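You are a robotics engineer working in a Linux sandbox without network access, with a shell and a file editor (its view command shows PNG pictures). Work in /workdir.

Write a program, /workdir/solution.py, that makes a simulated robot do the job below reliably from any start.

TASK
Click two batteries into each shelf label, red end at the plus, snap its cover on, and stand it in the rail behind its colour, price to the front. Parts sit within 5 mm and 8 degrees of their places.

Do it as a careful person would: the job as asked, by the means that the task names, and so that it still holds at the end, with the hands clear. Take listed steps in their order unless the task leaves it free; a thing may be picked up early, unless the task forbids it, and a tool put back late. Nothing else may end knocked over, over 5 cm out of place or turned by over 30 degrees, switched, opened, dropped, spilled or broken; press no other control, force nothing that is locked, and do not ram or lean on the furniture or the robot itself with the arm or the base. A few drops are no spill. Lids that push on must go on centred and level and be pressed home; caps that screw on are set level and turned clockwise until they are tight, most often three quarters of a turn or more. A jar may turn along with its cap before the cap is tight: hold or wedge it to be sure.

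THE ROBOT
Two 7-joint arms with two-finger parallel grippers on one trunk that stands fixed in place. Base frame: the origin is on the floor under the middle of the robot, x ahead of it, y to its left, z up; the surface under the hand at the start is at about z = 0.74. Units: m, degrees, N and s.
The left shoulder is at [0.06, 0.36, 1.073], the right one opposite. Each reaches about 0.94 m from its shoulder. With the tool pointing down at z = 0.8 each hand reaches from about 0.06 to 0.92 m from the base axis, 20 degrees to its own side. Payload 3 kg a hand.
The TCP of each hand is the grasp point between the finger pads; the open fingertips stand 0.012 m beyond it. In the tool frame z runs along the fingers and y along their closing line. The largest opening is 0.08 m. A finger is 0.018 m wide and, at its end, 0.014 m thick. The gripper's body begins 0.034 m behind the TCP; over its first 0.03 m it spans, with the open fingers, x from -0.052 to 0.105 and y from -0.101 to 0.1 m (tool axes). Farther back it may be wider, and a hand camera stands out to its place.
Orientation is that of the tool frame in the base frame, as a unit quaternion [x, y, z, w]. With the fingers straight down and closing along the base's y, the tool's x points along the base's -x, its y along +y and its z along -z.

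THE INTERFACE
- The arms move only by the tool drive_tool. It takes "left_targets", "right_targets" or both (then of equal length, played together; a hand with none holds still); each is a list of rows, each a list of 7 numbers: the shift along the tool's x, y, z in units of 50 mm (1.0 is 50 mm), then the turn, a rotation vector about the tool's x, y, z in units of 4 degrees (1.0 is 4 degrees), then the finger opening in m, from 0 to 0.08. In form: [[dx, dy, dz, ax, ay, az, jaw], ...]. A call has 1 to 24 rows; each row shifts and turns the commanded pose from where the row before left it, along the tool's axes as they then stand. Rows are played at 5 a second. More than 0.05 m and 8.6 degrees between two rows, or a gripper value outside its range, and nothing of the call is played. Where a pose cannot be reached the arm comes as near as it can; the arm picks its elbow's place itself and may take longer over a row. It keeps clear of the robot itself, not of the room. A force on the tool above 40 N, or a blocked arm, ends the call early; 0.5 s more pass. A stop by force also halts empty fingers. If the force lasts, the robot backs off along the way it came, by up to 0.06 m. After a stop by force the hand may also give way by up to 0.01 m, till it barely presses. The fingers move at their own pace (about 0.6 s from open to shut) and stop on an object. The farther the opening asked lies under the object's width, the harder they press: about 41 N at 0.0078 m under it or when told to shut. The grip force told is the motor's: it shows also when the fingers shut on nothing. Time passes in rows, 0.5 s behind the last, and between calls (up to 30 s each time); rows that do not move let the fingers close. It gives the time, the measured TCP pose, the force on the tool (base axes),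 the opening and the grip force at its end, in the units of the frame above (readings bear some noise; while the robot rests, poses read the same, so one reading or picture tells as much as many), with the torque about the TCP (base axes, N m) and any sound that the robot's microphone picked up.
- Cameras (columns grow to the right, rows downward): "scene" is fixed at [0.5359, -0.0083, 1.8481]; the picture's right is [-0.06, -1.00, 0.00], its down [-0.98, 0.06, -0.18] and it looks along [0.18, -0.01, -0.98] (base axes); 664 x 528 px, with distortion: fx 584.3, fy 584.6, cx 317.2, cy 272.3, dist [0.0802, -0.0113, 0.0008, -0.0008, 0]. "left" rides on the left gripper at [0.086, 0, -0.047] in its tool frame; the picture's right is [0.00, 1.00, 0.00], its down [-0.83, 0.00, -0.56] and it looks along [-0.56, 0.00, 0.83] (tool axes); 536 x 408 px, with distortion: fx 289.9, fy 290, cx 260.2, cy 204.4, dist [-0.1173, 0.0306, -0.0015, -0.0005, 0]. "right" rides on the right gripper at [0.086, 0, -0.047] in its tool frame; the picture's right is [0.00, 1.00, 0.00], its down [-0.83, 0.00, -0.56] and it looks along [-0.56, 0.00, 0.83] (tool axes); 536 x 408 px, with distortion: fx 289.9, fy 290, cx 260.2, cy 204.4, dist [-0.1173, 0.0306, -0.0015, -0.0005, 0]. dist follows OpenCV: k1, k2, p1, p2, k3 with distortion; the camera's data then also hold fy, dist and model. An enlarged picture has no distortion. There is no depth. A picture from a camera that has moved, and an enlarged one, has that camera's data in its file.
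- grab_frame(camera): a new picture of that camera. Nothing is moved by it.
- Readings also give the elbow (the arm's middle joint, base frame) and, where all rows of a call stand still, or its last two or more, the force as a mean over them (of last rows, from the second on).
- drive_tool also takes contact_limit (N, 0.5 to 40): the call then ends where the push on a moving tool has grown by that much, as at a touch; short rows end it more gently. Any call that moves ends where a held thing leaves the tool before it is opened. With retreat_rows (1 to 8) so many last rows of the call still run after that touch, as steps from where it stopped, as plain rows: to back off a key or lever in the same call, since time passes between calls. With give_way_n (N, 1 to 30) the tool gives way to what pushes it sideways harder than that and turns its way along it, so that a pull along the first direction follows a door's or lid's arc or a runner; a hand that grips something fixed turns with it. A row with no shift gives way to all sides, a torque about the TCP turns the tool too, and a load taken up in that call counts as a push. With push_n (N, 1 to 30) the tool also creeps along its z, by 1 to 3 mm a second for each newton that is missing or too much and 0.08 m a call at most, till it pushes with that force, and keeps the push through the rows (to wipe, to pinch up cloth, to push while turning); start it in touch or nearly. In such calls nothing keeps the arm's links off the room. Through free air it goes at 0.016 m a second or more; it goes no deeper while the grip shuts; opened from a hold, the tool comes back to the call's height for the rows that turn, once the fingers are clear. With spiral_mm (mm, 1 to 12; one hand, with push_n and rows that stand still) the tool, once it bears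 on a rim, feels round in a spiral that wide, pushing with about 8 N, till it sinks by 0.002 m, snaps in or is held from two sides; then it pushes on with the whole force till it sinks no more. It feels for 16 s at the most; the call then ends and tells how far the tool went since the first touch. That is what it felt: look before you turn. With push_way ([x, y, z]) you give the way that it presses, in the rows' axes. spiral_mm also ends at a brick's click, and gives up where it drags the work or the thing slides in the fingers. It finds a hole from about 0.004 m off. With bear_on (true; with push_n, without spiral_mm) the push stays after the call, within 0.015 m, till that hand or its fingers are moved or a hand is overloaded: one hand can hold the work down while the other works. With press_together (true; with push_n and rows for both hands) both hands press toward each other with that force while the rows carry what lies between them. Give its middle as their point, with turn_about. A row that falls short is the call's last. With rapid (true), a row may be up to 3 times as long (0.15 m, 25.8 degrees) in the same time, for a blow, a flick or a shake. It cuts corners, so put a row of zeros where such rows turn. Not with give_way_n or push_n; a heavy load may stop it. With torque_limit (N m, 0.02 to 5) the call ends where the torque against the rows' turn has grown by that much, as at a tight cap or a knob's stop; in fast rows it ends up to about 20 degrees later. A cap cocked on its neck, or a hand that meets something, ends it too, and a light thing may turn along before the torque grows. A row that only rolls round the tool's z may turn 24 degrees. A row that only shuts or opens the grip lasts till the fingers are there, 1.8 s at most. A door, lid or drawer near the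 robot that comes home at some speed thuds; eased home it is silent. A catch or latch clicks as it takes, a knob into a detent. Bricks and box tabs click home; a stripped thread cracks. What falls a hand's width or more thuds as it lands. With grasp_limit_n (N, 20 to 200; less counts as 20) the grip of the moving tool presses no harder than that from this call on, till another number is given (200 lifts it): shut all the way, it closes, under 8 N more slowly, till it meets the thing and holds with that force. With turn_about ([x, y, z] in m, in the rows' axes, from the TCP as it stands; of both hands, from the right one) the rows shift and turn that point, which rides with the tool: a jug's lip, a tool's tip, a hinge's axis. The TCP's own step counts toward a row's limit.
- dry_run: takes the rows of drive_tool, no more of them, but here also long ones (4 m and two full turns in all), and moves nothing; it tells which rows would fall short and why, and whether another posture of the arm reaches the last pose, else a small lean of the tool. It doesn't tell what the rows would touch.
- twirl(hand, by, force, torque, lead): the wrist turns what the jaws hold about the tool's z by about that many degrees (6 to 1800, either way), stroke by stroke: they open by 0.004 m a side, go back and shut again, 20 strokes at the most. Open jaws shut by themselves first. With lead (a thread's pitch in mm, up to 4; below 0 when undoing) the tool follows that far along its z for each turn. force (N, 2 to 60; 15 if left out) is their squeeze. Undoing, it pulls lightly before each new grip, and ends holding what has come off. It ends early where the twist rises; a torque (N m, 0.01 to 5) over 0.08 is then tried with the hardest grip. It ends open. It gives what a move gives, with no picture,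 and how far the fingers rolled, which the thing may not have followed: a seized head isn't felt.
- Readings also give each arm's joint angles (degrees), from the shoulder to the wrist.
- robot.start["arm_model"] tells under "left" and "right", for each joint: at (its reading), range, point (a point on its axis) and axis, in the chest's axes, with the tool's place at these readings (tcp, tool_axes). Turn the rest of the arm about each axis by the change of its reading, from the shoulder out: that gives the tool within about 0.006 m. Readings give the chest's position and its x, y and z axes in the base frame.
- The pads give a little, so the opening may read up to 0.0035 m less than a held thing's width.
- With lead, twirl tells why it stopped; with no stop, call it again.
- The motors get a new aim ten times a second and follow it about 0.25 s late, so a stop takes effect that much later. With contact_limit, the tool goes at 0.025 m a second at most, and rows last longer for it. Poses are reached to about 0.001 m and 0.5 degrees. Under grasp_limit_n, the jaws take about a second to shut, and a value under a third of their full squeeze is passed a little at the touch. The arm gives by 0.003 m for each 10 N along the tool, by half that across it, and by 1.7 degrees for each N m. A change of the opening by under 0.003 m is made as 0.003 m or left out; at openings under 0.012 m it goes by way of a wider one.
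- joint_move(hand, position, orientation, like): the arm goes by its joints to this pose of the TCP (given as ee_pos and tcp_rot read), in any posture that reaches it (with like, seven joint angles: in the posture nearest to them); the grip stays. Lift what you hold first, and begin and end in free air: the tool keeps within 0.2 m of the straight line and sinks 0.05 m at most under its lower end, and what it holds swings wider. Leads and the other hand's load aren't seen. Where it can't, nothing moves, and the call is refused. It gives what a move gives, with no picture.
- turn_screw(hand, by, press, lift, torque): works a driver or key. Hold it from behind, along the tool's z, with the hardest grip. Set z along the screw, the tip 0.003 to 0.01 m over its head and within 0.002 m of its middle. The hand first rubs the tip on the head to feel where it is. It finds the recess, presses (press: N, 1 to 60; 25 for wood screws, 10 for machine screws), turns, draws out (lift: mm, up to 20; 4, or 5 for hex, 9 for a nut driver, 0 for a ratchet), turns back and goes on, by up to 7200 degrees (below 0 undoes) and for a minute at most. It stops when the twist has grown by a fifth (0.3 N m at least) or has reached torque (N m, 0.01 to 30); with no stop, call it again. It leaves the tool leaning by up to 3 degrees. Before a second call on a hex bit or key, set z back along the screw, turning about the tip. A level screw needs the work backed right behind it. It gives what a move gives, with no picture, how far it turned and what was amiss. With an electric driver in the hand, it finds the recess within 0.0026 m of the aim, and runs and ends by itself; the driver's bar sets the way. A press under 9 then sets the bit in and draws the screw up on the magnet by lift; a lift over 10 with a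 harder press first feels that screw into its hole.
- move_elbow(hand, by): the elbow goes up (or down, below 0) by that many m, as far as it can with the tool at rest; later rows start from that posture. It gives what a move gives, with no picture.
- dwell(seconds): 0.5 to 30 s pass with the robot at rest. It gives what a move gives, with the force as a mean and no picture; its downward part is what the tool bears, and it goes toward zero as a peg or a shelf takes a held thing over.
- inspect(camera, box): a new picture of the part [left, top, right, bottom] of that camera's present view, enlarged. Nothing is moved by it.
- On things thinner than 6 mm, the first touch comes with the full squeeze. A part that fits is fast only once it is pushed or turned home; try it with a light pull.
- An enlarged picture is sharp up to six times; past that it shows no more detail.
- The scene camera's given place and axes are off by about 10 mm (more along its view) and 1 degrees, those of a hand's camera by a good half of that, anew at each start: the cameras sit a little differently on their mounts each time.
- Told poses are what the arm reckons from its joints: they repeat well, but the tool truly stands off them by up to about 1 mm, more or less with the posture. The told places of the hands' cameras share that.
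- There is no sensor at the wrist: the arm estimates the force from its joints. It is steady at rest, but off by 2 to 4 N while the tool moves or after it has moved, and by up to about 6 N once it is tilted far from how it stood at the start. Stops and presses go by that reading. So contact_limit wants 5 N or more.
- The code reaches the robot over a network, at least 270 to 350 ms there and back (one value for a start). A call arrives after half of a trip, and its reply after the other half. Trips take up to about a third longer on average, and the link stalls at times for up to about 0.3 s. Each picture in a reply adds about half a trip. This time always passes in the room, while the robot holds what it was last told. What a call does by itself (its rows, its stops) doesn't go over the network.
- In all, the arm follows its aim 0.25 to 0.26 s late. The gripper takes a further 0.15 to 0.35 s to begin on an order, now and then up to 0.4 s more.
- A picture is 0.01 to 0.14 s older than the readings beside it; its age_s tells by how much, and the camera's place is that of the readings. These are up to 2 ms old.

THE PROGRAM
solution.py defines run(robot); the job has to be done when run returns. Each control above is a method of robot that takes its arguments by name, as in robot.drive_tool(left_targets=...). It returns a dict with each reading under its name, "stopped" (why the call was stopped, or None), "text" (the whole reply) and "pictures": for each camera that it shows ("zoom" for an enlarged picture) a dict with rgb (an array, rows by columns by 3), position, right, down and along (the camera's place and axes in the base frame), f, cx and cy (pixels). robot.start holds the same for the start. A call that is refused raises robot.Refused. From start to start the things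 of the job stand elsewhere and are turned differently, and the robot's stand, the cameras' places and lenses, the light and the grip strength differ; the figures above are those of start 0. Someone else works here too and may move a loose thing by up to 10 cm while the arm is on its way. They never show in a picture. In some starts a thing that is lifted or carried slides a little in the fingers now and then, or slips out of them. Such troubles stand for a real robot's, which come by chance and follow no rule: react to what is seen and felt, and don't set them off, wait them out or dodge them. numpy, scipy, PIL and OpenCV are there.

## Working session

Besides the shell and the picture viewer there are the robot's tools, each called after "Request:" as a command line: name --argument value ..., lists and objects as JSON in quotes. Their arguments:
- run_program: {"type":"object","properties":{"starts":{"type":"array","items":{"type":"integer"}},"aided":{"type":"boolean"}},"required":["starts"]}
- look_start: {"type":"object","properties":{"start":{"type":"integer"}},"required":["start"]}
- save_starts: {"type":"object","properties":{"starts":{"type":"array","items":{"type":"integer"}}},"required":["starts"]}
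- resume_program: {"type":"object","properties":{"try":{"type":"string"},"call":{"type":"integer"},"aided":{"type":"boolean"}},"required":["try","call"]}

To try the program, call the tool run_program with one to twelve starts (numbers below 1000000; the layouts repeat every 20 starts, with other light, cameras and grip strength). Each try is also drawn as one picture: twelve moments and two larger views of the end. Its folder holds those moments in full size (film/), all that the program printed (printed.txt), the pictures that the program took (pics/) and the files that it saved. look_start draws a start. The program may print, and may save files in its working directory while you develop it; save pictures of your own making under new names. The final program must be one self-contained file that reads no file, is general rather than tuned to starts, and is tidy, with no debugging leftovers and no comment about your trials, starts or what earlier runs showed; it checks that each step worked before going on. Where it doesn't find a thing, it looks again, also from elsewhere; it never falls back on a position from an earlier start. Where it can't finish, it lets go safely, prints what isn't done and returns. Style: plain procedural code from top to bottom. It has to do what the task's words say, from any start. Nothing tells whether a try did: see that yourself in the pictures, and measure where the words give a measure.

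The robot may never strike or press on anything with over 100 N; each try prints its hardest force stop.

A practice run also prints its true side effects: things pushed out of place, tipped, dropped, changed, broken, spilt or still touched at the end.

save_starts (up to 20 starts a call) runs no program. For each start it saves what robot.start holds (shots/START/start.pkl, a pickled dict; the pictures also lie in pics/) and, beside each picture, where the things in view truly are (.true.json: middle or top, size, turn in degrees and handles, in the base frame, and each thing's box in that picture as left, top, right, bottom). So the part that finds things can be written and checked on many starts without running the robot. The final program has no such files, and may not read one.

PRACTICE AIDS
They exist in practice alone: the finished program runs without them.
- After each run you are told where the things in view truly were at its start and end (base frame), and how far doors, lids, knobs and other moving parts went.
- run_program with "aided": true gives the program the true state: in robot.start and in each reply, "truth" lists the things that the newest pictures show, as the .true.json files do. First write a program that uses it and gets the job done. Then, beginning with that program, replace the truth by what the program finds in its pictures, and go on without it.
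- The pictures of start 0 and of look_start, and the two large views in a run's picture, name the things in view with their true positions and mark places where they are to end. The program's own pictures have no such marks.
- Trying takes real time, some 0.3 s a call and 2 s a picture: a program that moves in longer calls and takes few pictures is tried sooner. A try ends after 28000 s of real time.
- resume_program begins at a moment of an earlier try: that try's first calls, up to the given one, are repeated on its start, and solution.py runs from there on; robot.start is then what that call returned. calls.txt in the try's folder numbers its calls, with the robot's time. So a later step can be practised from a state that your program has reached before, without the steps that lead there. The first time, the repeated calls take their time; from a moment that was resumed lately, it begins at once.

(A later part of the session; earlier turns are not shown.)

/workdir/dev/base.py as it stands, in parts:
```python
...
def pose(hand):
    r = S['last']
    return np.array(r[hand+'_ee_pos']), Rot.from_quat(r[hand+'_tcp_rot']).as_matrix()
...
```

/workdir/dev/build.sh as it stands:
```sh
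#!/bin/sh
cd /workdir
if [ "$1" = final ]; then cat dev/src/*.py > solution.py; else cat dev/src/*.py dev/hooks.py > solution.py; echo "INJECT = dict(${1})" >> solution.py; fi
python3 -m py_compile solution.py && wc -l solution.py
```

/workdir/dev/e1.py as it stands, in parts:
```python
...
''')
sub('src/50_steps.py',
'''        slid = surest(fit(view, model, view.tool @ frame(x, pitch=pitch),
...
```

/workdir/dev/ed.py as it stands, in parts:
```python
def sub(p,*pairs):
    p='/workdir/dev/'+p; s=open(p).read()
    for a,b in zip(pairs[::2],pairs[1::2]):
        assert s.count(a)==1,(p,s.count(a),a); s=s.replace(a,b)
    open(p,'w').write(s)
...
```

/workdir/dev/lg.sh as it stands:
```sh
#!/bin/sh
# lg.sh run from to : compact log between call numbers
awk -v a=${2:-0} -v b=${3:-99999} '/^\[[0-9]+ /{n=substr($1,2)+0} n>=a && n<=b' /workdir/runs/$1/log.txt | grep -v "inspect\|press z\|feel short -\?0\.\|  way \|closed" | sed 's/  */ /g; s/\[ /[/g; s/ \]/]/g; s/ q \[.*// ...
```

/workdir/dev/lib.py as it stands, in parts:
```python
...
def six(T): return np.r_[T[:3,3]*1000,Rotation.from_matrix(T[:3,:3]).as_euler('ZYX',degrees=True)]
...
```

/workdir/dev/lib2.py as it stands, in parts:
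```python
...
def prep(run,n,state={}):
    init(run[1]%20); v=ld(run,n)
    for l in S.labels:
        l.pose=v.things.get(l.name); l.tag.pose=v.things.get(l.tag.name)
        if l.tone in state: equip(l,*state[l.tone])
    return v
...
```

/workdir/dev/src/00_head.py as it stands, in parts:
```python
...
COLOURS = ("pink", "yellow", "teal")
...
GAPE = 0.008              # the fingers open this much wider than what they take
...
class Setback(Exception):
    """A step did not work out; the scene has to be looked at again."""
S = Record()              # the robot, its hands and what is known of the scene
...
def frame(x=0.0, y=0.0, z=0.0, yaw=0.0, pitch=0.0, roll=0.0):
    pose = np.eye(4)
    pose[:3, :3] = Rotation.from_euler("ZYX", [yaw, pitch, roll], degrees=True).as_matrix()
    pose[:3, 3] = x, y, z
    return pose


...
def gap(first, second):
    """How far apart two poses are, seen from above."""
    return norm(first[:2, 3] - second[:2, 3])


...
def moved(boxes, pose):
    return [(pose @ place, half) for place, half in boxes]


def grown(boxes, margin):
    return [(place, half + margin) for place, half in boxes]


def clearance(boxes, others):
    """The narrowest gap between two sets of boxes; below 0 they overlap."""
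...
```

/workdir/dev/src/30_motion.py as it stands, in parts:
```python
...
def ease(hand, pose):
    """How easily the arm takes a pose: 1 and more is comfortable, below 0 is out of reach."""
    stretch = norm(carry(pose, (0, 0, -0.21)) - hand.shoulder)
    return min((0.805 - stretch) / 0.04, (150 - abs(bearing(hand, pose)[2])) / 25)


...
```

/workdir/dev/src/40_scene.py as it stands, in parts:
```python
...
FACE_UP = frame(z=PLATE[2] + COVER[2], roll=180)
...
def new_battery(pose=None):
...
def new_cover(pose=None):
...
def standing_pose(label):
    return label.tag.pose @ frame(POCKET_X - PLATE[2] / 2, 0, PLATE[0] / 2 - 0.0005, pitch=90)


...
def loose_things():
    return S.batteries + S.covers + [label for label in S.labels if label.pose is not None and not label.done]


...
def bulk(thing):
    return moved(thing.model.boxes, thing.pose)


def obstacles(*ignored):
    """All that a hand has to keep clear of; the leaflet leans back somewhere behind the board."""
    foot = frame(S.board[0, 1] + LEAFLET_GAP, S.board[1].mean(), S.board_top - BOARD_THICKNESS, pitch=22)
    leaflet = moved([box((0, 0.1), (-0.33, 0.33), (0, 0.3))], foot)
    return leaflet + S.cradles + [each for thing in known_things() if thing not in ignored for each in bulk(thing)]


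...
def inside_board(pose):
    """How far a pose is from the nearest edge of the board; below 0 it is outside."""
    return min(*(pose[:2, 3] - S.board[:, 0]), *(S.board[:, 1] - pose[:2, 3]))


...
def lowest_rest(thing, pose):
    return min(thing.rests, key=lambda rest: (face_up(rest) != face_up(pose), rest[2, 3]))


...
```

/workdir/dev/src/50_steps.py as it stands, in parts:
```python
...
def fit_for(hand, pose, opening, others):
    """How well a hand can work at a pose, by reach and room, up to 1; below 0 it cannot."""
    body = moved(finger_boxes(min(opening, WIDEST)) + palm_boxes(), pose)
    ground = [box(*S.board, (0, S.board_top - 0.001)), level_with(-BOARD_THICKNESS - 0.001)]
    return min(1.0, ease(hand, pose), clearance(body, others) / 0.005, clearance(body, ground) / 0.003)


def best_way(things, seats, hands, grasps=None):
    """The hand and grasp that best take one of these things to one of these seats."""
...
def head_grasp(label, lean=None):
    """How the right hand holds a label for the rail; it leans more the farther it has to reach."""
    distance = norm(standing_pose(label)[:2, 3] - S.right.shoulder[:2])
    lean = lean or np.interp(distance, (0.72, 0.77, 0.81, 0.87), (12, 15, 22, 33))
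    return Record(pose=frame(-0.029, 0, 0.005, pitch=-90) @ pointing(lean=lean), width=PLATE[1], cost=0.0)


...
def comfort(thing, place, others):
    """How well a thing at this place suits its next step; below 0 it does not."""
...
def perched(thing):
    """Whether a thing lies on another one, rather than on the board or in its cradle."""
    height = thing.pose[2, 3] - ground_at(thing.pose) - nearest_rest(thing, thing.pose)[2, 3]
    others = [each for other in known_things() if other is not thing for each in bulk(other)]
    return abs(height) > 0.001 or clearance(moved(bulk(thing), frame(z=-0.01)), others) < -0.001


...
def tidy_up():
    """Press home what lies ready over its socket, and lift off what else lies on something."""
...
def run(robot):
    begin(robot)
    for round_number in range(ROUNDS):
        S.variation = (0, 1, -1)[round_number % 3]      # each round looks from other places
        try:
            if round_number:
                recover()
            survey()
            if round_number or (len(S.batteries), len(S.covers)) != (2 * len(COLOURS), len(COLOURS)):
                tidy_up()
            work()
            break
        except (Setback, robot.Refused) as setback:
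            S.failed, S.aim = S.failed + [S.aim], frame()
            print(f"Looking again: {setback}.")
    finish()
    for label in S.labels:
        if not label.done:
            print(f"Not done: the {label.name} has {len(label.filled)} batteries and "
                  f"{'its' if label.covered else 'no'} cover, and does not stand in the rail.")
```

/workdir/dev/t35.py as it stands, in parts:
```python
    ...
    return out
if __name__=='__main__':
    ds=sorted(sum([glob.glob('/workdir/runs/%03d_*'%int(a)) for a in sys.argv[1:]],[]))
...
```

```bash
cd /workdir/dev; python3 - <<'E'
from ed import *
sub('src/50_steps.py','''            if round_number or (len(S.batteries), len(S.covers)) != (2 * len(COLOURS), len(COLOURS)):
                tidy_up()
''','''            if round_number:
                tidy_up()
            elif (len(S.batteries), len(S.covers), len(loose_things())) != (6, 3, 12):
                raise Setback("not every part is plainly in sight")
''')
E
cd ..; sh dev/build.sh "most=3, battery=0.15, cover=0.3, label=0.3, **{'label-left':0.3,'label-right':0.3}, seed=5"
```

```text
1666 solution.py
```

Request:
run_program --starts '[85,81,71,72,74,75,77,80]' --aided true

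```text
start 85: the program ran to its end; ended at 2000 s after 941 calls; force stops 0; side effects: none; picture: runs/043_start85/film.png
truly, at the start (base frame, m): shelf label middle [0.586, -0.26, 0.755], turned 90.0 degrees; shelf label middle [0.596, -0.054, 0.755], turned -2.0 degrees; shelf label middle [0.586, -0.15, 0.755], turned 90.0 degrees; battery middle [0.713, 0.21, 0.761], turned -90.0 degrees; battery middle [0.713, 0.11, 0.761], turned 90.0 degrees; battery cover middle [0.732, -0.427, 0.755], turned 31.0 degrees; battery middle [0.633, 0.21, 0.761], turned 90.0 degrees; battery middle [0.633, 0.11, 0.761], turned -90.0 degrees; battery cover middle [0.634, -0.453, 0.755], turned 15.0 degrees; battery middle [0.553, 0.21, 0.761], turned -90.0 degrees; battery middle [0.553, 0.11, 0.761], turned 90.0 degrees; battery cover middle [0.543, -0.41, 0.755], turned -90.0 degrees; green kit board middle [0.633, -0.15, 0.749], turned -90.0 degrees; label rail middle [0.728, -0.15, 0.761], turned -90.0 degrees; shelf label leaflet middle [0.962, -0.116, 0.873], turned -100.0 degrees
truly, at the end (base frame, m): shelf label middle [0.736, -0.054, 0.798], turned 89.0 degrees; shelf label middle [0.735, -0.15, 0.798], turned 89.0 degrees; shelf label middle [0.734, -0.244, 0.798], turned 89.0 degrees; battery middle [0.742, -0.054, 0.795], turned 89.0 degrees; battery cover middle [0.745, -0.054, 0.806], turned -91.0 degrees; battery middle [0.743, -0.054, 0.816], turned 89.0 degrees; battery cover middle [0.742, -0.244, 0.806], turned -91.0 degrees; battery cover middle [0.743, -0.15, 0.806], turned -91.0 degrees; green kit board middle [0.633, -0.15, 0.749], turned -90.0 degrees
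Looking again: the cover has slipped out of the right hand.
Looking again: the cover has slipped out of the right hand.
INJECT cover
Looking again: the cover has slipped out of the right hand.
INJECT label-left
Looking again: the yellow label has slipped out of the left hand.
INJECT label-right
Looking again: the yellow label has slipped out of the right hand.
Looking again: no hand could take the yellow label where it lay.
Looking again: no hand could take the yellow label where it lay.
Looking again: no hand could take the yellow label where it lay.
Looking again: the pink label has slipped out of the right hand.
calls 938 looks 244 time 1999.4 cpu 517

start 81: the program ran to its end; ended at 983 s after 515 calls; force stops 0; side effects: none; picture: runs/043_start81/film.png
truly, at the start (base frame, m): shelf label middle [0.586, -0.26, 0.755], turned 90.0 degrees; shelf label middle [0.586, -0.04, 0.755], turned 90.0 degrees; shelf label middle [0.586, -0.15, 0.755], turned 90.0 degrees; battery middle [0.713, 0.21, 0.761], turned -90.0 degrees; battery middle [0.713, 0.11, 0.761], turned 90.0 degrees; battery cover middle [0.723, -0.41, 0.755], turned -90.0 degrees; battery middle [0.633, 0.21, 0.761], turned 90.0 degrees; battery middle [0.633, 0.11, 0.761], turned -90.0 degrees; battery cover middle [0.635, -0.545, 0.755], turned 105.0 degrees; battery middle [0.553, 0.21, 0.761], turned -90.0 degrees; battery middle [0.553, 0.11, 0.761], turned 90.0 degrees; battery cover middle [0.543, -0.41, 0.755], turned -90.0 degrees; green kit board middle [0.633, -0.15, 0.749], turned -90.0 degrees; label rail middle [0.728, -0.15, 0.761], turned -90.0 degrees
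truly, at the end (base frame, m): shelf label middle [0.733, -0.055, 0.798], turned 90.0 degrees; shelf label middle [0.733, -0.149, 0.798], turned 90.0 degrees; shelf label middle [0.733, -0.245, 0.798], turned 90.0 degrees; battery middle [0.739, -0.055, 0.795], turned 90.0 degrees; battery middle [0.74, -0.055, 0.816], turned 90.0 degrees; battery cover middle [0.741, -0.245, 0.806], turned -90.0 degrees; battery cover middle [0.741, -0.055, 0.806], turned 90.0 degrees; battery cover middle [0.741, -0.149, 0.806], turned -90.0 degrees; green kit board middle [0.633, -0.15, 0.749], turned -90.0 degrees
INJECT battery
Looking again: the battery has slipped out of the left hand.
INJECT label
Looking again: the pink label has slipped out of the right hand.
INJECT label
Looking again: the pink label has slipped out of the right hand.
calls 512 looks 106 time 982.6 cpu 106

start 71: the program ran to its end; ended at 1497 s after 728 calls; force stops 0; side effects: none; picture: runs/043_start71/film.png
truly, at the start (base frame, m): shelf label middle [0.586, -0.36, 0.755], turned 90.0 degrees; shelf label middle [0.589, -0.162, 0.755], turned 167.0 degrees; shelf label middle [0.601, -0.251, 0.755], turned 86.0 degrees; battery middle [0.713, 0.11, 0.761], turned -90.0 degrees; battery middle [0.713, 0.01, 0.761], turned 90.0 degrees; battery cover middle [0.723, -0.51, 0.755], turned -90.0 degrees; battery middle [0.633, 0.11, 0.761], turned 90.0 degrees; battery middle [0.633, 0.01, 0.761], turned -90.0 degrees; battery cover middle [0.641, -0.586, 0.755], turned -131.0 degrees; battery middle [0.553, 0.11, 0.761], turned -90.0 degrees; battery middle [0.553, 0.01, 0.761], turned 90.0 degrees; battery cover middle [0.543, -0.51, 0.755], turned -90.0 degrees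; green kit board middle [0.633, -0.25, 0.749], turned -90.0 degrees; label rail middle [0.728, -0.25, 0.761], turned -90.0 degrees; shelf label leaflet middle [0.956, -0.318, 0.873], turned -99.0 degrees
truly, at the end (base frame, m): shelf label middle [0.733, -0.155, 0.798], turned 90.0 degrees; shelf label middle [0.733, -0.25, 0.798], turned 90.0 degrees; shelf label middle [0.733, -0.346, 0.798], turned 90.0 degrees; battery middle [0.739, -0.155, 0.795], turned 90.0 degrees; battery middle [0.74, -0.155, 0.816], turned 90.0 degrees; battery cover middle [0.741, -0.155, 0.806], turned -90.0 degrees; battery cover middle [0.741, -0.346, 0.806], turned 90.0 degrees; battery cover middle [0.741, -0.25, 0.806], turned -90.0 degrees; green kit board middle [0.633, -0.25, 0.749], turned -90.0 degrees; label rail middle [0.728, -0.25, 0.761], turned -90.0 degrees
INJECT cover
Looking again: the cover has slipped out of the right hand.
INJECT cover
Looking again: the cover has slipped out of the right hand.
INJECT cover
Looking again: the cover has slipped out of the right hand.
Looking again: the battery does not lie squarely over its seat.
calls 725 looks 170 time 1497.2 cpu 241

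start 72: the program ran to its end; ended at 750 s after 354 calls; force stops 0; side effects: none; picture: runs/043_start72/film.png
truly, at the start (base frame, m): shelf label middle [0.686, -0.26, 0.755], turned 90.0 degrees; shelf label middle [0.676, -0.011, 0.755], turned 119.0 degrees; shelf label middle [0.688, -0.145, 0.755], turned 63.0 degrees; battery middle [0.813, 0.21, 0.761], turned -90.0 degrees; battery middle [0.813, 0.11, 0.761], turned 90.0 degrees; battery cover middle [0.823, -0.41, 0.755], turned -90.0 degrees; battery middle [0.733, 0.21, 0.761], turned 90.0 degrees; battery middle [0.733, 0.11, 0.761], turned -90.0 degrees; battery cover middle [0.742, -0.451, 0.755], turned 3.0 degrees; battery middle [0.653, 0.21, 0.761], turned -90.0 degrees; battery middle [0.653, 0.11, 0.761], turned 90.0 degrees; battery cover middle [0.643, -0.41, 0.755], turned -90.0 degrees; green kit board middle [0.733, -0.15, 0.749], turned -90.0 degrees; label rail middle [0.828, -0.15, 0.761], turned -90.0 degrees
truly, at the end (base frame, m): shelf label middle [0.686, -0.261, 0.755], turned 88.0 degrees; shelf label middle [0.733, -0.137, 0.763], turned 85.0 degrees; shelf label middle [0.656, -0.141, 0.755], turned 76.0 degrees; battery middle [0.813, 0.21, 0.761], turned -90.0 degrees; battery middle [0.813, 0.11, 0.761], turned 90.0 degrees; battery cover middle [0.823, -0.41, 0.755], turned -90.0 degrees; battery middle [0.733, 0.21, 0.761], turned 90.0 degrees; battery middle [0.733, 0.11, 0.761], turned -90.0 degrees; battery cover middle [0.742, -0.451, 0.755], turned 3.0 degrees; battery cover middle [0.741, -0.137, 0.755], turned -94.0 degrees
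INJECT label-right
Looking again: the yellow label has slipped out of the right hand.
Looking again: no hand could take the yellow label where it lay.
Looking again: no hand could take the yellow label where it lay.
Looking again: no hand could take the yellow label where it lay.
Looking again: no hand could take the yellow label where it lay.
Looking again: no hand could take the yellow label where it lay.
Traceback (most recent call last):
  File "solution.py", line 1644, in run
    try: _run(_Robot(robot))
         ~~~~^^^^^^^^^^^^^^^
  File "solution.py", line 1532, in run
    survey()
    ~~~~~~^^
  File "solution.py", line 1600, in g
    if before: before(*a, **k)
               ~~~~~~^^^^^^^^^
  File "solution.py", line 1635, in _stop
    if len(_D.last) >= 5 and len(set(_D.last[-5:])) == 1: raise RuntimeError('looping')
                                                          ^^^^^^^^^^^^^^^^^^^^^^^^^^^^^
RuntimeError: looping

calls 353 looks 97 time 749.5 cpu 144

start 74: the program ran to its end; ended at 2059 s after 1031 calls; force stops 0; side effects: none; picture: runs/043_start74/film.png
truly, at the start (base frame, m): shelf label middle [0.534, -0.173, 0.755], turned -103.0 degrees; shelf label middle [0.533, 0.096, 0.755], turned -169.0 degrees; shelf label middle [0.524, -0.03, 0.755], turned -10.0 degrees; battery middle [0.663, 0.31, 0.761], turned -90.0 degrees; battery middle [0.663, 0.21, 0.761], turned 90.0 degrees; battery cover middle [0.673, -0.31, 0.755], turned -90.0 degrees; battery middle [0.583, 0.31, 0.761], turned 90.0 degrees; battery middle [0.583, 0.21, 0.761], turned -90.0 degrees; battery cover middle [0.584, -0.436, 0.755], turned 18.0 degrees; battery middle [0.503, 0.31, 0.761], turned -90.0 degrees; battery middle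 [0.503, 0.21, 0.761], turned 90.0 degrees; battery cover middle [0.493, -0.31, 0.755], turned -90.0 degrees; label rail middle [0.678, -0.05, 0.761], turned -90.0 degrees; green kit board middle [0.583, -0.05, 0.749], turned -90.0 degrees; shelf label leaflet middle [0.903, -0.068, 0.873], turned -87.0 degrees
truly, at the end (base frame, m): shelf label middle [0.685, 0.045, 0.798], turned 91.0 degrees; shelf label middle [0.686, -0.05, 0.798], turned 91.0 degrees; shelf label middle [0.688, -0.145, 0.798], turned 91.0 degrees; battery middle [0.69, 0.045, 0.795], turned 91.0 degrees; battery middle [0.692, 0.045, 0.816], turned 91.0 degrees; battery cover middle [0.693, 0.045, 0.806], turned 91.0 degrees; battery cover middle [0.696, -0.145, 0.806], turned -89.0 degrees; battery cover middle [0.694, -0.05, 0.806], turned 91.0 degrees; security tag middle [0.498, -0.74, 0.75], turned -110.0 degrees
Looking again: the cover has slipped out of the right hand.
INJECT cover
Looking again: the cover has slipped out of the right hand.
Looking again: no hand could take the cover where it lay.
INJECT label-right
Looking again: the yellow label has slipped out of the right hand.
Looking again: no hand could take the yellow label where it lay.
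Looking again: no hand could take the yellow label where it lay.
Looking again: the yellow label has slipped out of the right hand.
INJECT label-right
Looking again: the yellow label has slipped out of the right hand.
Looking again: the yellow label has slipped out of the right hand.
Looking again: no hand could take the yellow label where it lay.
Looking again: the cover has slipped out of the right hand.
Looking again: the pink label has slipped out of the right hand.
Looking again: the battery has slipped out of the left hand.
calls 1028 looks 272 time 2058.4 cpu 337

start 75: the program ran to its end; ended at 1232 s after 627 calls; force stops 0; side effects: none; picture: runs/043_start75/film.png
truly, at the start (base frame, m): shelf label middle [0.686, -0.21, 0.755], turned 90.0 degrees; shelf label middle [0.681, -0.004, 0.755], turned -92.0 degrees; shelf label middle [0.705, -0.103, 0.755], turned 140.0 degrees; battery middle [0.813, 0.26, 0.761], turned -90.0 degrees; battery middle [0.813, 0.16, 0.761], turned 90.0 degrees; battery cover middle [0.823, -0.36, 0.755], turned -90.0 degrees; battery middle [0.733, 0.26, 0.761], turned 90.0 degrees; battery middle [0.733, 0.16, 0.761], turned -90.0 degrees; battery cover middle [0.723, -0.396, 0.755], turned -9.0 degrees; battery middle [0.653, 0.26, 0.761], turned -90.0 degrees; battery middle [0.653, 0.16, 0.761], turned 90.0 degrees; battery cover middle [0.643, -0.36, 0.755], turned -90.0 degrees; green kit board middle [0.733, -0.1, 0.749], turned -90.0 degrees; label rail middle [0.828, -0.1, 0.761], turned -90.0 degrees
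truly, at the end (base frame, m): shelf label middle [0.833, -0.005, 0.798], turned 90.0 degrees; shelf label middle [0.833, -0.1, 0.798], turned 90.0 degrees; shelf label middle [0.833, -0.195, 0.798], turned 90.0 degrees; battery middle [0.84, -0.005, 0.816], turned 90.0 degrees; battery middle [0.839, -0.005, 0.795], turned 90.0 degrees; battery cover middle [0.841, -0.005, 0.806], turned -90.0 degrees; battery cover middle [0.841, -0.195, 0.806], turned -90.0 degrees; battery cover middle [0.841, -0.1, 0.806], turned -90.0 degrees
INJECT label-right
Looking again: the yellow label has slipped out of the right hand.
INJECT label-right
Looking again: the yellow label has slipped out of the right hand.
INJECT label-left
Looking again: the yellow label has slipped out of the left hand.
Looking again: the battery has slipped out of the left hand.
Looking again: the battery has slipped out of the left hand.
calls 624 looks 133 time 1231.5 cpu 140

start 77: the program ran to its end; ended at 1353 s after 695 calls; force stops 0; side effects: none; picture: runs/043_start77/film.png
truly, at the start (base frame, m): shelf label middle [0.536, -0.36, 0.755], turned 90.0 degrees; shelf label middle [0.545, -0.109, 0.755], turned 46.0 degrees; shelf label middle [0.549, -0.241, 0.755], turned 2.0 degrees; battery middle [0.663, 0.11, 0.761], turned -90.0 degrees; battery middle [0.663, 0.01, 0.761], turned 90.0 degrees; battery cover middle [0.673, -0.51, 0.755], turned -90.0 degrees; battery middle [0.583, 0.11, 0.761], turned 90.0 degrees; battery middle [0.583, 0.01, 0.761], turned -90.0 degrees; battery cover middle [0.583, -0.61, 0.755], turned -90.0 degrees; battery middle [0.503, 0.11, 0.761], turned -90.0 degrees; battery middle [0.503, 0.01, 0.761], turned 90.0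 degrees; battery cover middle [0.493, -0.51, 0.755], turned -90.0 degrees; green kit board middle [0.583, -0.25, 0.749], turned -90.0 degrees; label rail middle [0.678, -0.25, 0.761], turned -90.0 degrees
truly, at the end (base frame, m): shelf label middle [0.683, -0.155, 0.798], turned 90.0 degrees; shelf label middle [0.683, -0.25, 0.798], turned 90.0 degrees; shelf label middle [0.683, -0.346, 0.798], turned 90.0 degrees; battery middle [0.689, -0.155, 0.795], turned 90.0 degrees; battery middle [0.69, -0.155, 0.816], turned 90.0 degrees; battery cover middle [0.692, -0.346, 0.805], turned -90.0 degrees; battery cover middle [0.691, -0.155, 0.806], turned -90.0 degrees; battery cover middle [0.691, -0.25, 0.806], turned -90.0 degrees; green kit board middle [0.583, -0.25, 0.749], turned -90.0 degrees; label rail middle [0.678, -0.25, 0.761], turned -90.0 degrees
INJECT battery
Looking again: the battery has slipped out of the left hand.
INJECT battery
Looking again: the battery has slipped out of the right hand.
INJECT cover
Looking again: the cover has slipped out of the right hand.
Looking again: the yellow label has slipped out of the left hand.
Looking again: the right arm was stopped on its way.
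Looking again: the cover has slipped out of the right hand.
Looking again: the cover has slipped out of the right hand.
Looking again: the battery has slipped out of the left hand.
calls 692 looks 164 time 1352.5 cpu 146

start 80: the program ran to its end; ended at 1249 s after 607 calls; force stops 0; side effects: none; picture: runs/043_start80/film.png
truly, at the start (base frame, m): shelf label middle [0.699, -0.201, 0.755], turned 154.0 degrees; shelf label middle [0.7, 0.026, 0.755], turned 81.0 degrees; shelf label middle [0.686, -0.1, 0.755], turned 90.0 degrees; battery middle [0.813, 0.26, 0.761], turned -90.0 degrees; battery middle [0.813, 0.16, 0.761], turned 90.0 degrees; battery cover middle [0.826, -0.377, 0.755], turned 46.0 degrees; battery middle [0.733, 0.26, 0.761], turned 90.0 degrees; battery middle [0.733, 0.16, 0.761], turned -90.0 degrees; battery cover middle [0.733, -0.46, 0.755], turned -90.0 degrees; battery middle [0.653, 0.26, 0.761], turned -90.0 degrees; battery middle [0.653, 0.16, 0.761], turned 90.0 degrees; battery cover middle [0.643, -0.36, 0.755], turned -90.0 degrees; green kit board middle [0.733, -0.1, 0.749], turned -90.0 degrees; label rail middle [0.828, -0.1, 0.761], turned -90.0 degrees
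truly, at the end (base frame, m): shelf label middle [0.633, -0.221, 0.755], turned 151.0 degrees; shelf label middle [0.917, -0.112, 0.76], turned 98.0 degrees; shelf label middle [0.667, -0.101, 0.755], turned 86.0 degrees; battery middle [0.813, 0.26, 0.761], turned -90.0 degrees; battery middle [0.813, 0.16, 0.761], turned 90.0 degrees; battery cover middle [0.826, -0.377, 0.755], turned 46.0 degrees; battery middle [0.733, 0.26, 0.761], turned 90.0 degrees; battery middle [0.687, -0.046, 0.753], turned -156.0 degrees; battery cover middle [0.733, -0.46, 0.755], turned -90.0 degrees; battery cover middle [0.924, -0.111, 0.752], turned -82.0 degrees; label rail middle [0.828, -0.1, 0.761], turned -90.0 degrees; shelf label leaflet middle [1.063, -0.145, 0.873], turned -102.0 degrees; green kit board middle [0.733, -0.1, 0.749], turned -90.0 degrees
Looking again: the pink label is not where it was.
Looking again: the battery has slipped out of the left hand.
Looking again: no hand could take the battery where it lay.
INJECT battery
Looking again: the battery has slipped out of the right hand.
INJECT label-right
Looking again: the yellow label has slipped out of the right hand.
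Looking again: no hand could take the yellow label where it lay.
Looking again: no hand could take the yellow label where it lay.
INJECT label-right
Looking again: the yellow label has slipped out of the right hand.
Looking again: no hand could take the yellow label where it lay.
Looking again: the right arm did not get where it should.
Looking again: the right arm did not get where it should.
Looking again: the right arm did not get where it should.
Looking again: the right arm did not get where it should.
Looking again: the right arm did not get where it should.
Looking again: the right arm did not get where it should.
Looking again: the right arm did not get where it should.
Looking again: the right arm did not get where it should.
Looking again: the right arm did not get where it should.
Looking again: the right arm did not get where it should.
Looking again: the right arm did not get where it should.
Looking again: the right arm did not get where it should.
Looking again: the right arm did not get where it should.
Looking again: the right arm did not get where it should.
Looking again: the right arm did not get where it should.
Not done: the pink label has 0 batteries and no cover, and does not stand in the rail.
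Not done: the yellow label has 2 batteries and its cover, and does not stand in the rail.
Not done: the teal label has 0 batteries and no cover, and does not stand in the rail.
calls 604 looks 168 time 1248.9 cpu 242
```

```bash
cd /workdir; W=170 dev/lg.sh 043_start72 140 260 | grep -v "tag \[\|look [0-9]\|joint_move\|swung\|sight battery\|sight cover\|^ battery\|^ cover" | head -70
```

```text
[143 283s] take [670.6 -12.6 857.8 90.2 54.9 0.2] err [0.6 -0.5 0.2] trueyaw 180.0 tilt 55 [0.89, 0.89, 0.89]
[152 304s] == stand_in_rail yellow label
[153 309s] !! INJECT label-right row 2 of 8 [808.6 -150.6 853.4]
[154 315s] * drive_tool ['right_targets'] INJECTED []
[154 315s] !! SETBACK the yellow label has slipped out of the right hand [0.91, 0.89, 0.89, 0.89, 0.89]
[154 315s] == recover 
[156 320s] == survey 
[165 336s] scene board [[565.0, 895.0], [-575.0, 275.0]] 
 pink label [685. -260.7 747.8 -0.2] 
 yellow label [758. -147.9 771.8 173.5] 
 teal label [682.7 -145.7 747.8 -25.5] 
[165 336s] == look_closer 
[167 369s] sight pink label [685.5 -260.1 747.8 -0.2 0. 0.] err [-0.5 -0.1 0.3] trueyaw 90.0 tilt 0 [0.99, 0.99]
[169 371s] sight yellow label [756.8 -148.2 774.3 173. 16.4 -180.] err [0.9 -0.5 0.1] trueyaw 83.0 tilt 163 [0.52, 0.81, 0.31, 0.49, 0.41]
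[171 374s] sight teal label [683.2 -144.3 747.8 -25.3 0. 0.] err [-0.8 0.7 0.3] trueyaw 65.0 tilt 0 [0.93, 0.93]
[184 393s] == lay_out yellow label
[184 393s] == slide_clear yellow label
[193 412s] !! SETBACK no hand could take the yellow label where it lay [0.56, 0.55, 0.88, 0.84, 0.56, 0.55]
[193 412s] == recover 
[195 418s] == survey 
[204 433s] scene board [[565.0, 895.0], [-575.0, 275.0]] 
 pink label [685.5 -260.1 747.8 -0.2] 
 yellow label [749.2 -132.5 769.8 175.2] 
 teal label [682.1 -144.1 747.8 -24.7] 
[204 433s] == look_closer 
[206 450s] sight pink label [686.1 -260.4 747.8 -0.1 0. -0.] err [0.1 -0.4 0.3] trueyaw 90.0 tilt 0 [0.99, 0.99]
[208 452s] sight teal label [683.3 -144.9 747.8 -25. 0. 0.] err [0.3 0.1 0.3] trueyaw 65.0 tilt 0 [0.96, 0.97]
[210 454s] sight yellow label [749.1 -132.6 769.8 175.4 -0. -180.] err [0.1 -0.6 -0.7] trueyaw 86.0 tilt 180 [0.9, 0.92]
[224 476s] == lay_out yellow label
[224 476s] == slide_clear yellow label
[233 496s] !! SETBACK no hand could take the yellow label where it lay [0.98, 1.0]
[233 496s] == recover 
[235 501s] == survey 
[244 516s] scene board [[565.0, 895.0], [-575.0, 275.0]] 
 pink label [685.2 -260.7 747.8 -0.3] 
 yellow label [730. -166.2 769.8 175.3] 
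 teal label [666.2 -148.5 747.8 -21.9] 
[244 516s] == look_closer 
[246 531s] sight pink label [685.7 -260.3 747.8 -0.1 0. -0.] err [-0.3 -0.3 0.3] trueyaw 90.0 tilt 0 [0.99, 0.99]
[248 534s] sight yellow label [730.1 -165.3 769.8 175.4 -0. -180.] err [0.1 -0.3 -0.7] trueyaw 86.0 tilt 180 [0.88, 0.88]
[250 536s] sight teal label [666.8 -147.4 747.8 -22. 0. -0.] err [-0.2 -0.4 0.3] trueyaw 68.0 tilt 0 [0.94, 0.94]
```

```bash
cd /workdir; grep -B12 "label has slipped out of the right" runs/03[89]*/log.txt runs/04[0-3]*/log.txt | grep "SETBACK\|INJECT\|== \|load \|heard\|take \[" | sed 's/  */ /g' | cut -c6-150
```

```text
042_start87/log.txt-[38 122s] == lay_out yellow label
042_start87/log.txt:[48 157s] !! SETBACK the yellow label has slipped out of the right hand [0.99, 0.99]
042_start87/log.txt-[357 749s] == lay_out pink label
042_start87/log.txt:[366 764s] !! SETBACK the pink label has slipped out of the right hand [1.0, 0.99]
042_start93/log.txt-[38 83s] == lay_out yellow label
042_start93/log.txt:[48 121s] !! SETBACK the yellow label has slipped out of the right hand [0.99, 0.99]
043_start72/log.txt-[143 283s] take [670.6 -12.6 857.8 90.2 54.9 0.2] err [ 0.6 -0.5 0.2] trueyaw 180.0 tilt 55 [0.89, 0.89, 0.89]
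043_start72/log.txt-[152 304s] == stand_in_rail yellow label
043_start72/log.txt-[153 309s] !! INJECT label-right row 2 of 8 [ 808.6 -150.6 853.4]
043_start72/log.txt-[154 315s] * drive_tool ['right_targets'] INJECTED []
043_start72/log.txt:[154 315s] !! SETBACK the yellow label has slipped out of the right hand [0.91, 0.89, 0.89, 0.89, 0.89]
043_start74/log.txt-[307 632s] take [522.2 92.8 857.1 90.2 54.8 0.1] err [ 0.2 -0.1 0.4] trueyaw 180.0 tilt 55 [0.89, 0.89, 0.89]
043_start74/log.txt-[316 653s] == stand_in_rail yellow label
043_start74/log.txt-[317 658s] !! INJECT label-right row 2 of 8 [659.8 -49.9 853.1]
043_start74/log.txt-[318 665s] * drive_tool ['right_targets'] INJECTED []
043_start74/log.txt:[318 665s] !! SETBACK the yellow label has slipped out of the right hand [1.0, 1.0, 0.89, 0.89, 0.89]
043_start74/log.txt-[425 880s] == lay_out yellow label
043_start74/log.txt:[435 898s] !! SETBACK the yellow label has slipped out of the right hand [1.0, 1.0]
043_start74/log.txt-[514 1066s] == take_by_the_head yellow label
043_start74/log.txt-[523 1081s] == stand_in_rail yellow label
043_start74/log.txt-[523 1081s] !! INJECT label-right row 2 of 15 [539.6 28.7 818.1]
043_start74/log.txt-[524 1088s] * drive_tool ['right_targets'] INJECTED []
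043_start74/log.txt:[524 1088s] !! SETBACK the yellow label has slipped out of the right hand [1.0, 1.0]
043_start74/log.txt-[566 1175s] load yellow label change [-0.3 -0.3 0. -0.1 0.5 -0.1] [ 529.5 69.4 800.7 -179.7 -0.8 179.9] err [-0.6 0.4 0.2] tr
043_start74/log.txt-[572 1184s] == take_by_the_head yellow label
043_start74/log.txt-[581 1202s] == stand_in_rail yellow label
043_start74/log.txt:[582 1204s] !! SETBACK the yellow label has slipped out of the right hand [1.0, 1.0]
043_start74/log.txt-[850 1720s] == lay_out pink label
043_start74/log.txt:[860 1739s] !! SETBACK the pink label has slipped out of the right hand [0.99, 0.99]
043_start75/log.txt-[143 273s] take [670.8 21. 857. 90.8 55.2 0.7] err [-0.2 0.2 -0.7] trueyaw -180.0 tilt 55 [0.9, 0.9, 0.9]
043_start75/log.txt-[152 294s] == stand_in_rail yellow label
043_start75/log.txt-[152 294s] !! INJECT label-right row 4 of 21 [688.2 -31.7 870.8]
043_start75/log.txt-[153 301s] * drive_tool ['right_targets'] INJECTED []
043_start75/log.txt:[153 301s] !! SETBACK the yellow label has slipped out of the right hand [1.0, 1.0, 0.9, 0.9, 0.9]
043_start75/log.txt-[197 407s] take [650.8 -8.5 857.8 90.2 54.5 -0.4] err [-0.3 0.6 0.2] trueyaw -180.0 tilt 54 [0.9, 0.9, 0.9]
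043_start75/log.txt-[206 428s] == stand_in_rail yellow label
043_start75/log.txt-[206 428s] !! INJECT label-right row 3 of 21 [672.3 -46.7 873.2]
043_start75/log.txt-[207 433s] * drive_tool ['right_targets'] INJECTED []
043_start75/log.txt:[207 433s] !! SETBACK the yellow label has slipped out of the right hand [1.0, 1.0, 0.9, 0.9, 0.9]
043_start80/log.txt-[348 690s] take [673. 37.8 857.4 89.5 54.6 -0.1] err [ 1. -0.1 -0.3] trueyaw 180.0 tilt 55 [0.9, 0.9, 0.9]
043_start80/log.txt-[357 711s] == stand_in_rail yellow label
043_start80/log.txt-[358 716s] !! INJECT label-right row 3 of 8 [ 828.8 -100.8 854. ]
043_start80/log.txt-[359 722s] * drive_tool ['right_targets'] INJECTED []
043_start80/log.txt:[359 722s] !! SETBACK the yellow label has slipped out of the right hand [1.0, 1.0, 0.9, 0.9, 0.9]
043_start80/log.txt-[484 974s] == take_by_the_head yellow label
043_start80/log.txt-[492 985s] == stand_in_rail yellow label
043_start80/log.txt-[493 989s] !! INJECT label-right row 4 of 8 [829.5 -99.2 854.6]
043_start80/log.txt-[494 996s] * drive_tool ['right_targets'] INJECTED []
043_start80/log.txt:[494 996s] !! SETBACK the yellow label has slipped out of the right hand [1.0, 1.0]
043_start81/log.txt-[335 650s] == lay_out pink label
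043_start81/log.txt-[343 663s] !! INJECT label row 6 of 15 [ 573.1 -174.7 792.1]
043_start81/log.txt-[344 669s] * drive_tool ['right_targets'] INJECTED []
043_start81/log.txt:[344 669s] !! SETBACK the pink label has slipped out of the right hand [1.0, 0.99]
043_start81/log.txt-[365 714s] == lay_out pink label
043_start81/log.txt-[374 732s] !! INJECT label row 3 of 9 [ 566.8 -142.9 792.4]
043_start81/log.txt-[375 737s] * drive_tool ['right_targets'] INJECTED []
043_start81/log.txt:[375 737s] !! SETBACK the pink label has slipped out of the right hand [1.0, 1.0]
043_start85/log.txt-[457 1020s] take [570.8 -24.7 858.3 89.9 55.5 -0.5] err [-0.3 0.5 -0.5] trueyaw -180.0 tilt 55 [0.9, 0.9, 0.9]
043_start85/log.txt-[466 1042s] == stand_in_rail yellow label
043_start85/log.txt-[467 1046s] !! INJECT label-right row 2 of 8 [ 709.3 -151.1 852.8]
043_start85/log.txt-[468 1052s] * drive_tool ['right_targets'] INJECTED []
043_start85/log.txt:[468 1052s] !! SETBACK the yellow label has slipped out of the right hand [0.98, 0.99, 0.9, 0.9, 0.9]
043_start85/log.txt-[775 1697s] == lay_out pink label
043_start85/log.txt:[784 1712s] !! SETBACK the pink label has slipped out of the right hand [0.99, 0.99]
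```

```bash
cd /workdir; W=170 dev/lg.sh 043_start80 494 575 | grep -v "tag \[\|joint_move\|sight battery\|sight cover\|^ battery\|^ cover" | head -70; echo;  W=170 dev/lg.sh 043_start80 100 250 | grep "SETB\|== \|^ battery" | head -50
```

```text
[494 996s] * drive_tool ['right_targets'] INJECTED []
[494 996s] !! SETBACK the yellow label has slipped out of the right hand [1.0, 1.0]
[494 996s] == recover 
[496 1001s] == survey 
[498 1005s] look 143 left
[500 1008s] look 144 left
[503 1014s] look 145 right
[505 1017s] look 146 right
[505 1017s] scene board [[565.0, 900.0], [-525.0, 325.0]] 
 pink label [634.8 -221.8 747.9 61.2] 
 yellow label [918. -102.1 757.3 -178.9] 
 teal label [667.7 -102.4 747.9 -3.6] 
[505 1017s] == look_closer 
[507 1050s] look 147 right
[507 1050s] sight pink label [633.8 -220.6 747.9 61. -0. -0.] err [0.8 0.4 0.4] trueyaw 151.0 tilt 0 [0.99, 0.99]
[509 1052s] look 148 right
[509 1052s] sight teal label [667.8 -100.8 747.9 -3.8 -0. 0.] err [0.8 0.2 0.4] trueyaw 86.0 tilt 0 [0.99, 0.99]
[511 1054s] look 149 right
[511 1054s] sight yellow label [911.2 -100. 769.8 -177.1 -11.3 179.2] err [-0.3 -1. 1.4] trueyaw 93.0 tilt 169 [0.21, 0.95, 0.27, 0.6, 0.29]
[513 1058s] look 150 right
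[515 1061s] look 151 right
[517 1064s] look 152 right
[520 1072s] look 153 left
[522 1074s] look 154 left
[524 1076s] look 155 left
[524 1076s] == lay_out yellow label
[524 1076s] == slide_clear yellow label
[533 1102s] !! SETBACK no hand could take the yellow label where it lay [0.98, 1.0]
[533 1102s] == recover 
[535 1108s] == survey 
[537 1111s] look 156 left
[539 1114s] look 157 left
[541 1119s] swung left [0. -26. -12. 158. -7. 48. -6.]
[543 1122s] look 158 right
[545 1126s] look 159 right
[545 1126s] scene board [[565.0, 900.0], [-525.0, 325.0]] 
 pink label [634.5 -221.5 747.9 61.1] 
 yellow label [922.1 -116.6 755.8 -174.6] 
 teal label [668.3 -99.9 747.9 -3.7] 
[545 1126s] == look_closer 
[547 1158s] look 160 right
[547 1158s] sight pink label [633.5 -220.8 747.9 61.1 -0. -0.] err [0.5 0.2 0.4] trueyaw 151.0 tilt 0 [0.99, 0.99]
[549 1161s] look 161 right
[549 1161s] sight yellow label [918.7 -113.5 768.3 -172.3 -8.9 178.7] err [0.5 -0.5 0.9] trueyaw 98.0 tilt 171 [0.39, 0.89, 0.31, 0.57, 0.3]
[551 1164s] look 162 right
[551 1164s] sight teal label [667.6 -100.7 747.9 -3.8 -0. 0.] err [0.6 0.3 0.4] trueyaw 86.0 tilt 0 [0.97, 0.97]
[553 1168s] look 163 right
[555 1170s] look 164 right
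[557 1174s] look 165 right
[559 1181s] swung right [22. -30. -34. 157. -21. 50. 5.]
[561 1184s] look 166 left
[563 1186s] look 167 left
[565 1188s] look 168 left
[565 1188s] == lay_out yellow label
[565 1188s] == slide_clear yellow label
[570 1209s] * drive_tool ['right_targets'] None ['right hand out of reach, approached as far as the arm can: row 1 (row 1: the arm is stretched; short by 0.003 m and 0.0 
[571 1211s] feel short 1.0 off [1.6 -1.1 -1.6 0.2 -0.1 -0.3] F 1.3
[572 1212s] * drive_tool ['right_targets'] None ['right hand out of reach, approached as far as the arm can: row 1 (row 1: the arm is stretched; short by 0.0 m and 0.0 de
[573 1214s] * drive_tool ['right_targets'] None ['right hand out of reach, approached as far as the arm can: row 5 (row 5: joint 2, 4 at its end (1 is at the shoulder); s
[574 1215s] * drive_tool ['right_targets'] None ['right hand out of reach, approached as far as the arm can: row 1 (row 1: joint 2, 4 at its end (1 is at the shoulder); s
[574 1215s] !! SETBACK the right arm did not get where it should [0.95, 0.95]
[574 1215s] == recover 
[575 1216s] * drive_tool ['right_targets'] None ['right hand out of reach, approached as far as the arm can: row 1 (row 1: joint 4 at its end (1 is at the shoulder); shor

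[103 215s] == bring_part yellow label
[120 245s] == press_in battery yellow label
[129 258s] == bring_part yellow label
[138 275s] !! SETBACK the battery has slipped out of the left hand [0.97, 0.97]
[138 275s] == recover 
[140 282s] == survey 
 battery [813.5 260.4 761.1 -90.2] 
 battery [652.9 260.2 761.1 -89.8] 
 battery [733.2 259.3 761.1 90.5] 
 battery [813.2 159.5 761.1 90.1] 
 battery [674.3 48.3 761.1 -159.6] 
[149 297s] == look_closer 
[174 353s] == lay_out battery
[174 353s] == slide_clear battery
[182 378s] !! SETBACK no hand could take the battery where it lay [0.98, 1.0]
[182 378s] == recover 
[185 390s] == survey 
 battery [653.3 260.4 761.1 -89.8] 
 battery [733.6 259.4 761.1 89.9] 
 battery [656.7 51.6 761.1 -157.7] 
 battery [813.6 159.5 761.1 88.3] 
 battery [813.9 260.4 761.1 -89.7] 
[194 406s] == look_closer 
[219 459s] == lay_out battery
[229 480s] !! SETBACK the battery has slipped out of the right hand [0.94, 0.94]
[229 480s] == recover 
[231 486s] == survey 
 battery [653.3 260.2 761.1 -89.9] 
 battery [733.3 259.3 761.1 90.2] 
 battery [813.7 260.7 761.1 -90.6] 
 battery [813.9 159.5 761.1 89.3] 
 battery [684.1 -43.5 761.1 -156.2] 
[240 502s] == look_closer 
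```

```bash
cd /workdir/dev; grep "look [0-9]* " ../runs/043_start72/log.txt | awk '{n=substr($1,2)+0} n>=204 && n<=226' | cut -c1-60; cat > t45.py <<'E'
exec(open('lib2.py').read())
def state(run,n,st):
    v=prep(run,n,st)
    S.batteries=[new_battery(p) for k,p in v.d['things'] if k=='battery']; S.covers=[new_cover(p) for k,p in v.d['things'] if k=='cover']
    return v
def why(thing,avoided=()):
    others = obstacles(thing) + list(avoided)
    rest = lowest_rest(thing, thing.pose)
    yaws = (90, 60, 120) if thing.kind == "label" and rest is not FACE_UP else (180, 210, 150, 0)
    places = [(frame(x, y, S.board_top, yaw) @ rest, yaws.index(yaw))
              for x in np.arange(S.board[0, 0] + 0.06, S.board[0].mean(), 0.02)
              for y in np.arange(S.board[1].mean() - 0.22, S.board[1].mean() + 0.22, 0.02) for yaw in yaws]
    rated = [(comfort(thing, place, others), place, rank) for place, rank in places
             if inside_board(place) > 0.05 and clearance(moved(thing.model.boxes, place), others) > 0.01]
    rated.sort(key=lambda each: gap(each[1], thing.pose) + 0.15 * each[2] - min(each[0], 1.5))
    print('free',len(rated),'suit',sum(r[0]>0.2 for r in rated),'best',max(r[0] for r in rated))
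    print('take',sorted([(round(fit_for(h,thing.pose@g.pose,g.width+GAPE,obstacles(thing)),2),h.name) for g in thing.grasps for h in S.hands if (thing.pose@g.pose)[2,2]<-0.5])[-5:])
    for place in [place for suits, place, _ in rated if suits > 0.2][:5]:
        way = best_way([thing], [place], S.hands); print(six(place),way and (way.margin,way.hand.name))
if __name__=='__main__':
    state((43,72),int(sys.argv[1]),{'yellow':([0,1],True)}); l=S.labels[1]; print(six(l.pose),perched(l))
    why(l,grown(bulk(l),0.02))
    g=head_grasp(l,45); e=standing_pose(l)@g.pose; print(ease(S.right,e),fit_for(S.right,e,g.width+GAPE,obstacles(l)))
E
python3 t45.py 54
```

```text
[204 433s] look 49 right q [-64.  17.  45. 122. -16.  47.   
[206 450s] look 50 right q [-32.  41.  44. 109. -40.  46.   
[208 452s] look 51 right q [-21.  46.  46. 102. -41.  51.   
[210 454s] look 52 right q [-14.  54.  42.  84. -40.  57.   
[212 458s] look 53 right q [-40.  46.  38.  96. -35.  51.  -
[214 461s] look 54 right q [-27.  58.  36.  71. -34.  61.  -
[218 470s] look 55 left q [ 10.  55.  13.  68. -12.  58.  25
[220 472s] look 56 left q [  9.  44.  14.  88. -13.  50.  27
[222 474s] look 57 left q [  3.  39.  12.  97. -10.  45.  26
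[224 476s] look 58 left q [  4.  54.  10.  69. -10.  58.  25
[ 749.12 -132.59  769.8   175.39   -0.   -180.  ] True
free 191 suit 0 best -2.720914733842841
take [(1.0, 'right'), (1.0, 'right'), (1.0, 'right'), (1.0, 'right'), (1.0, 'right')]
3.5785859308270216 1.0
```

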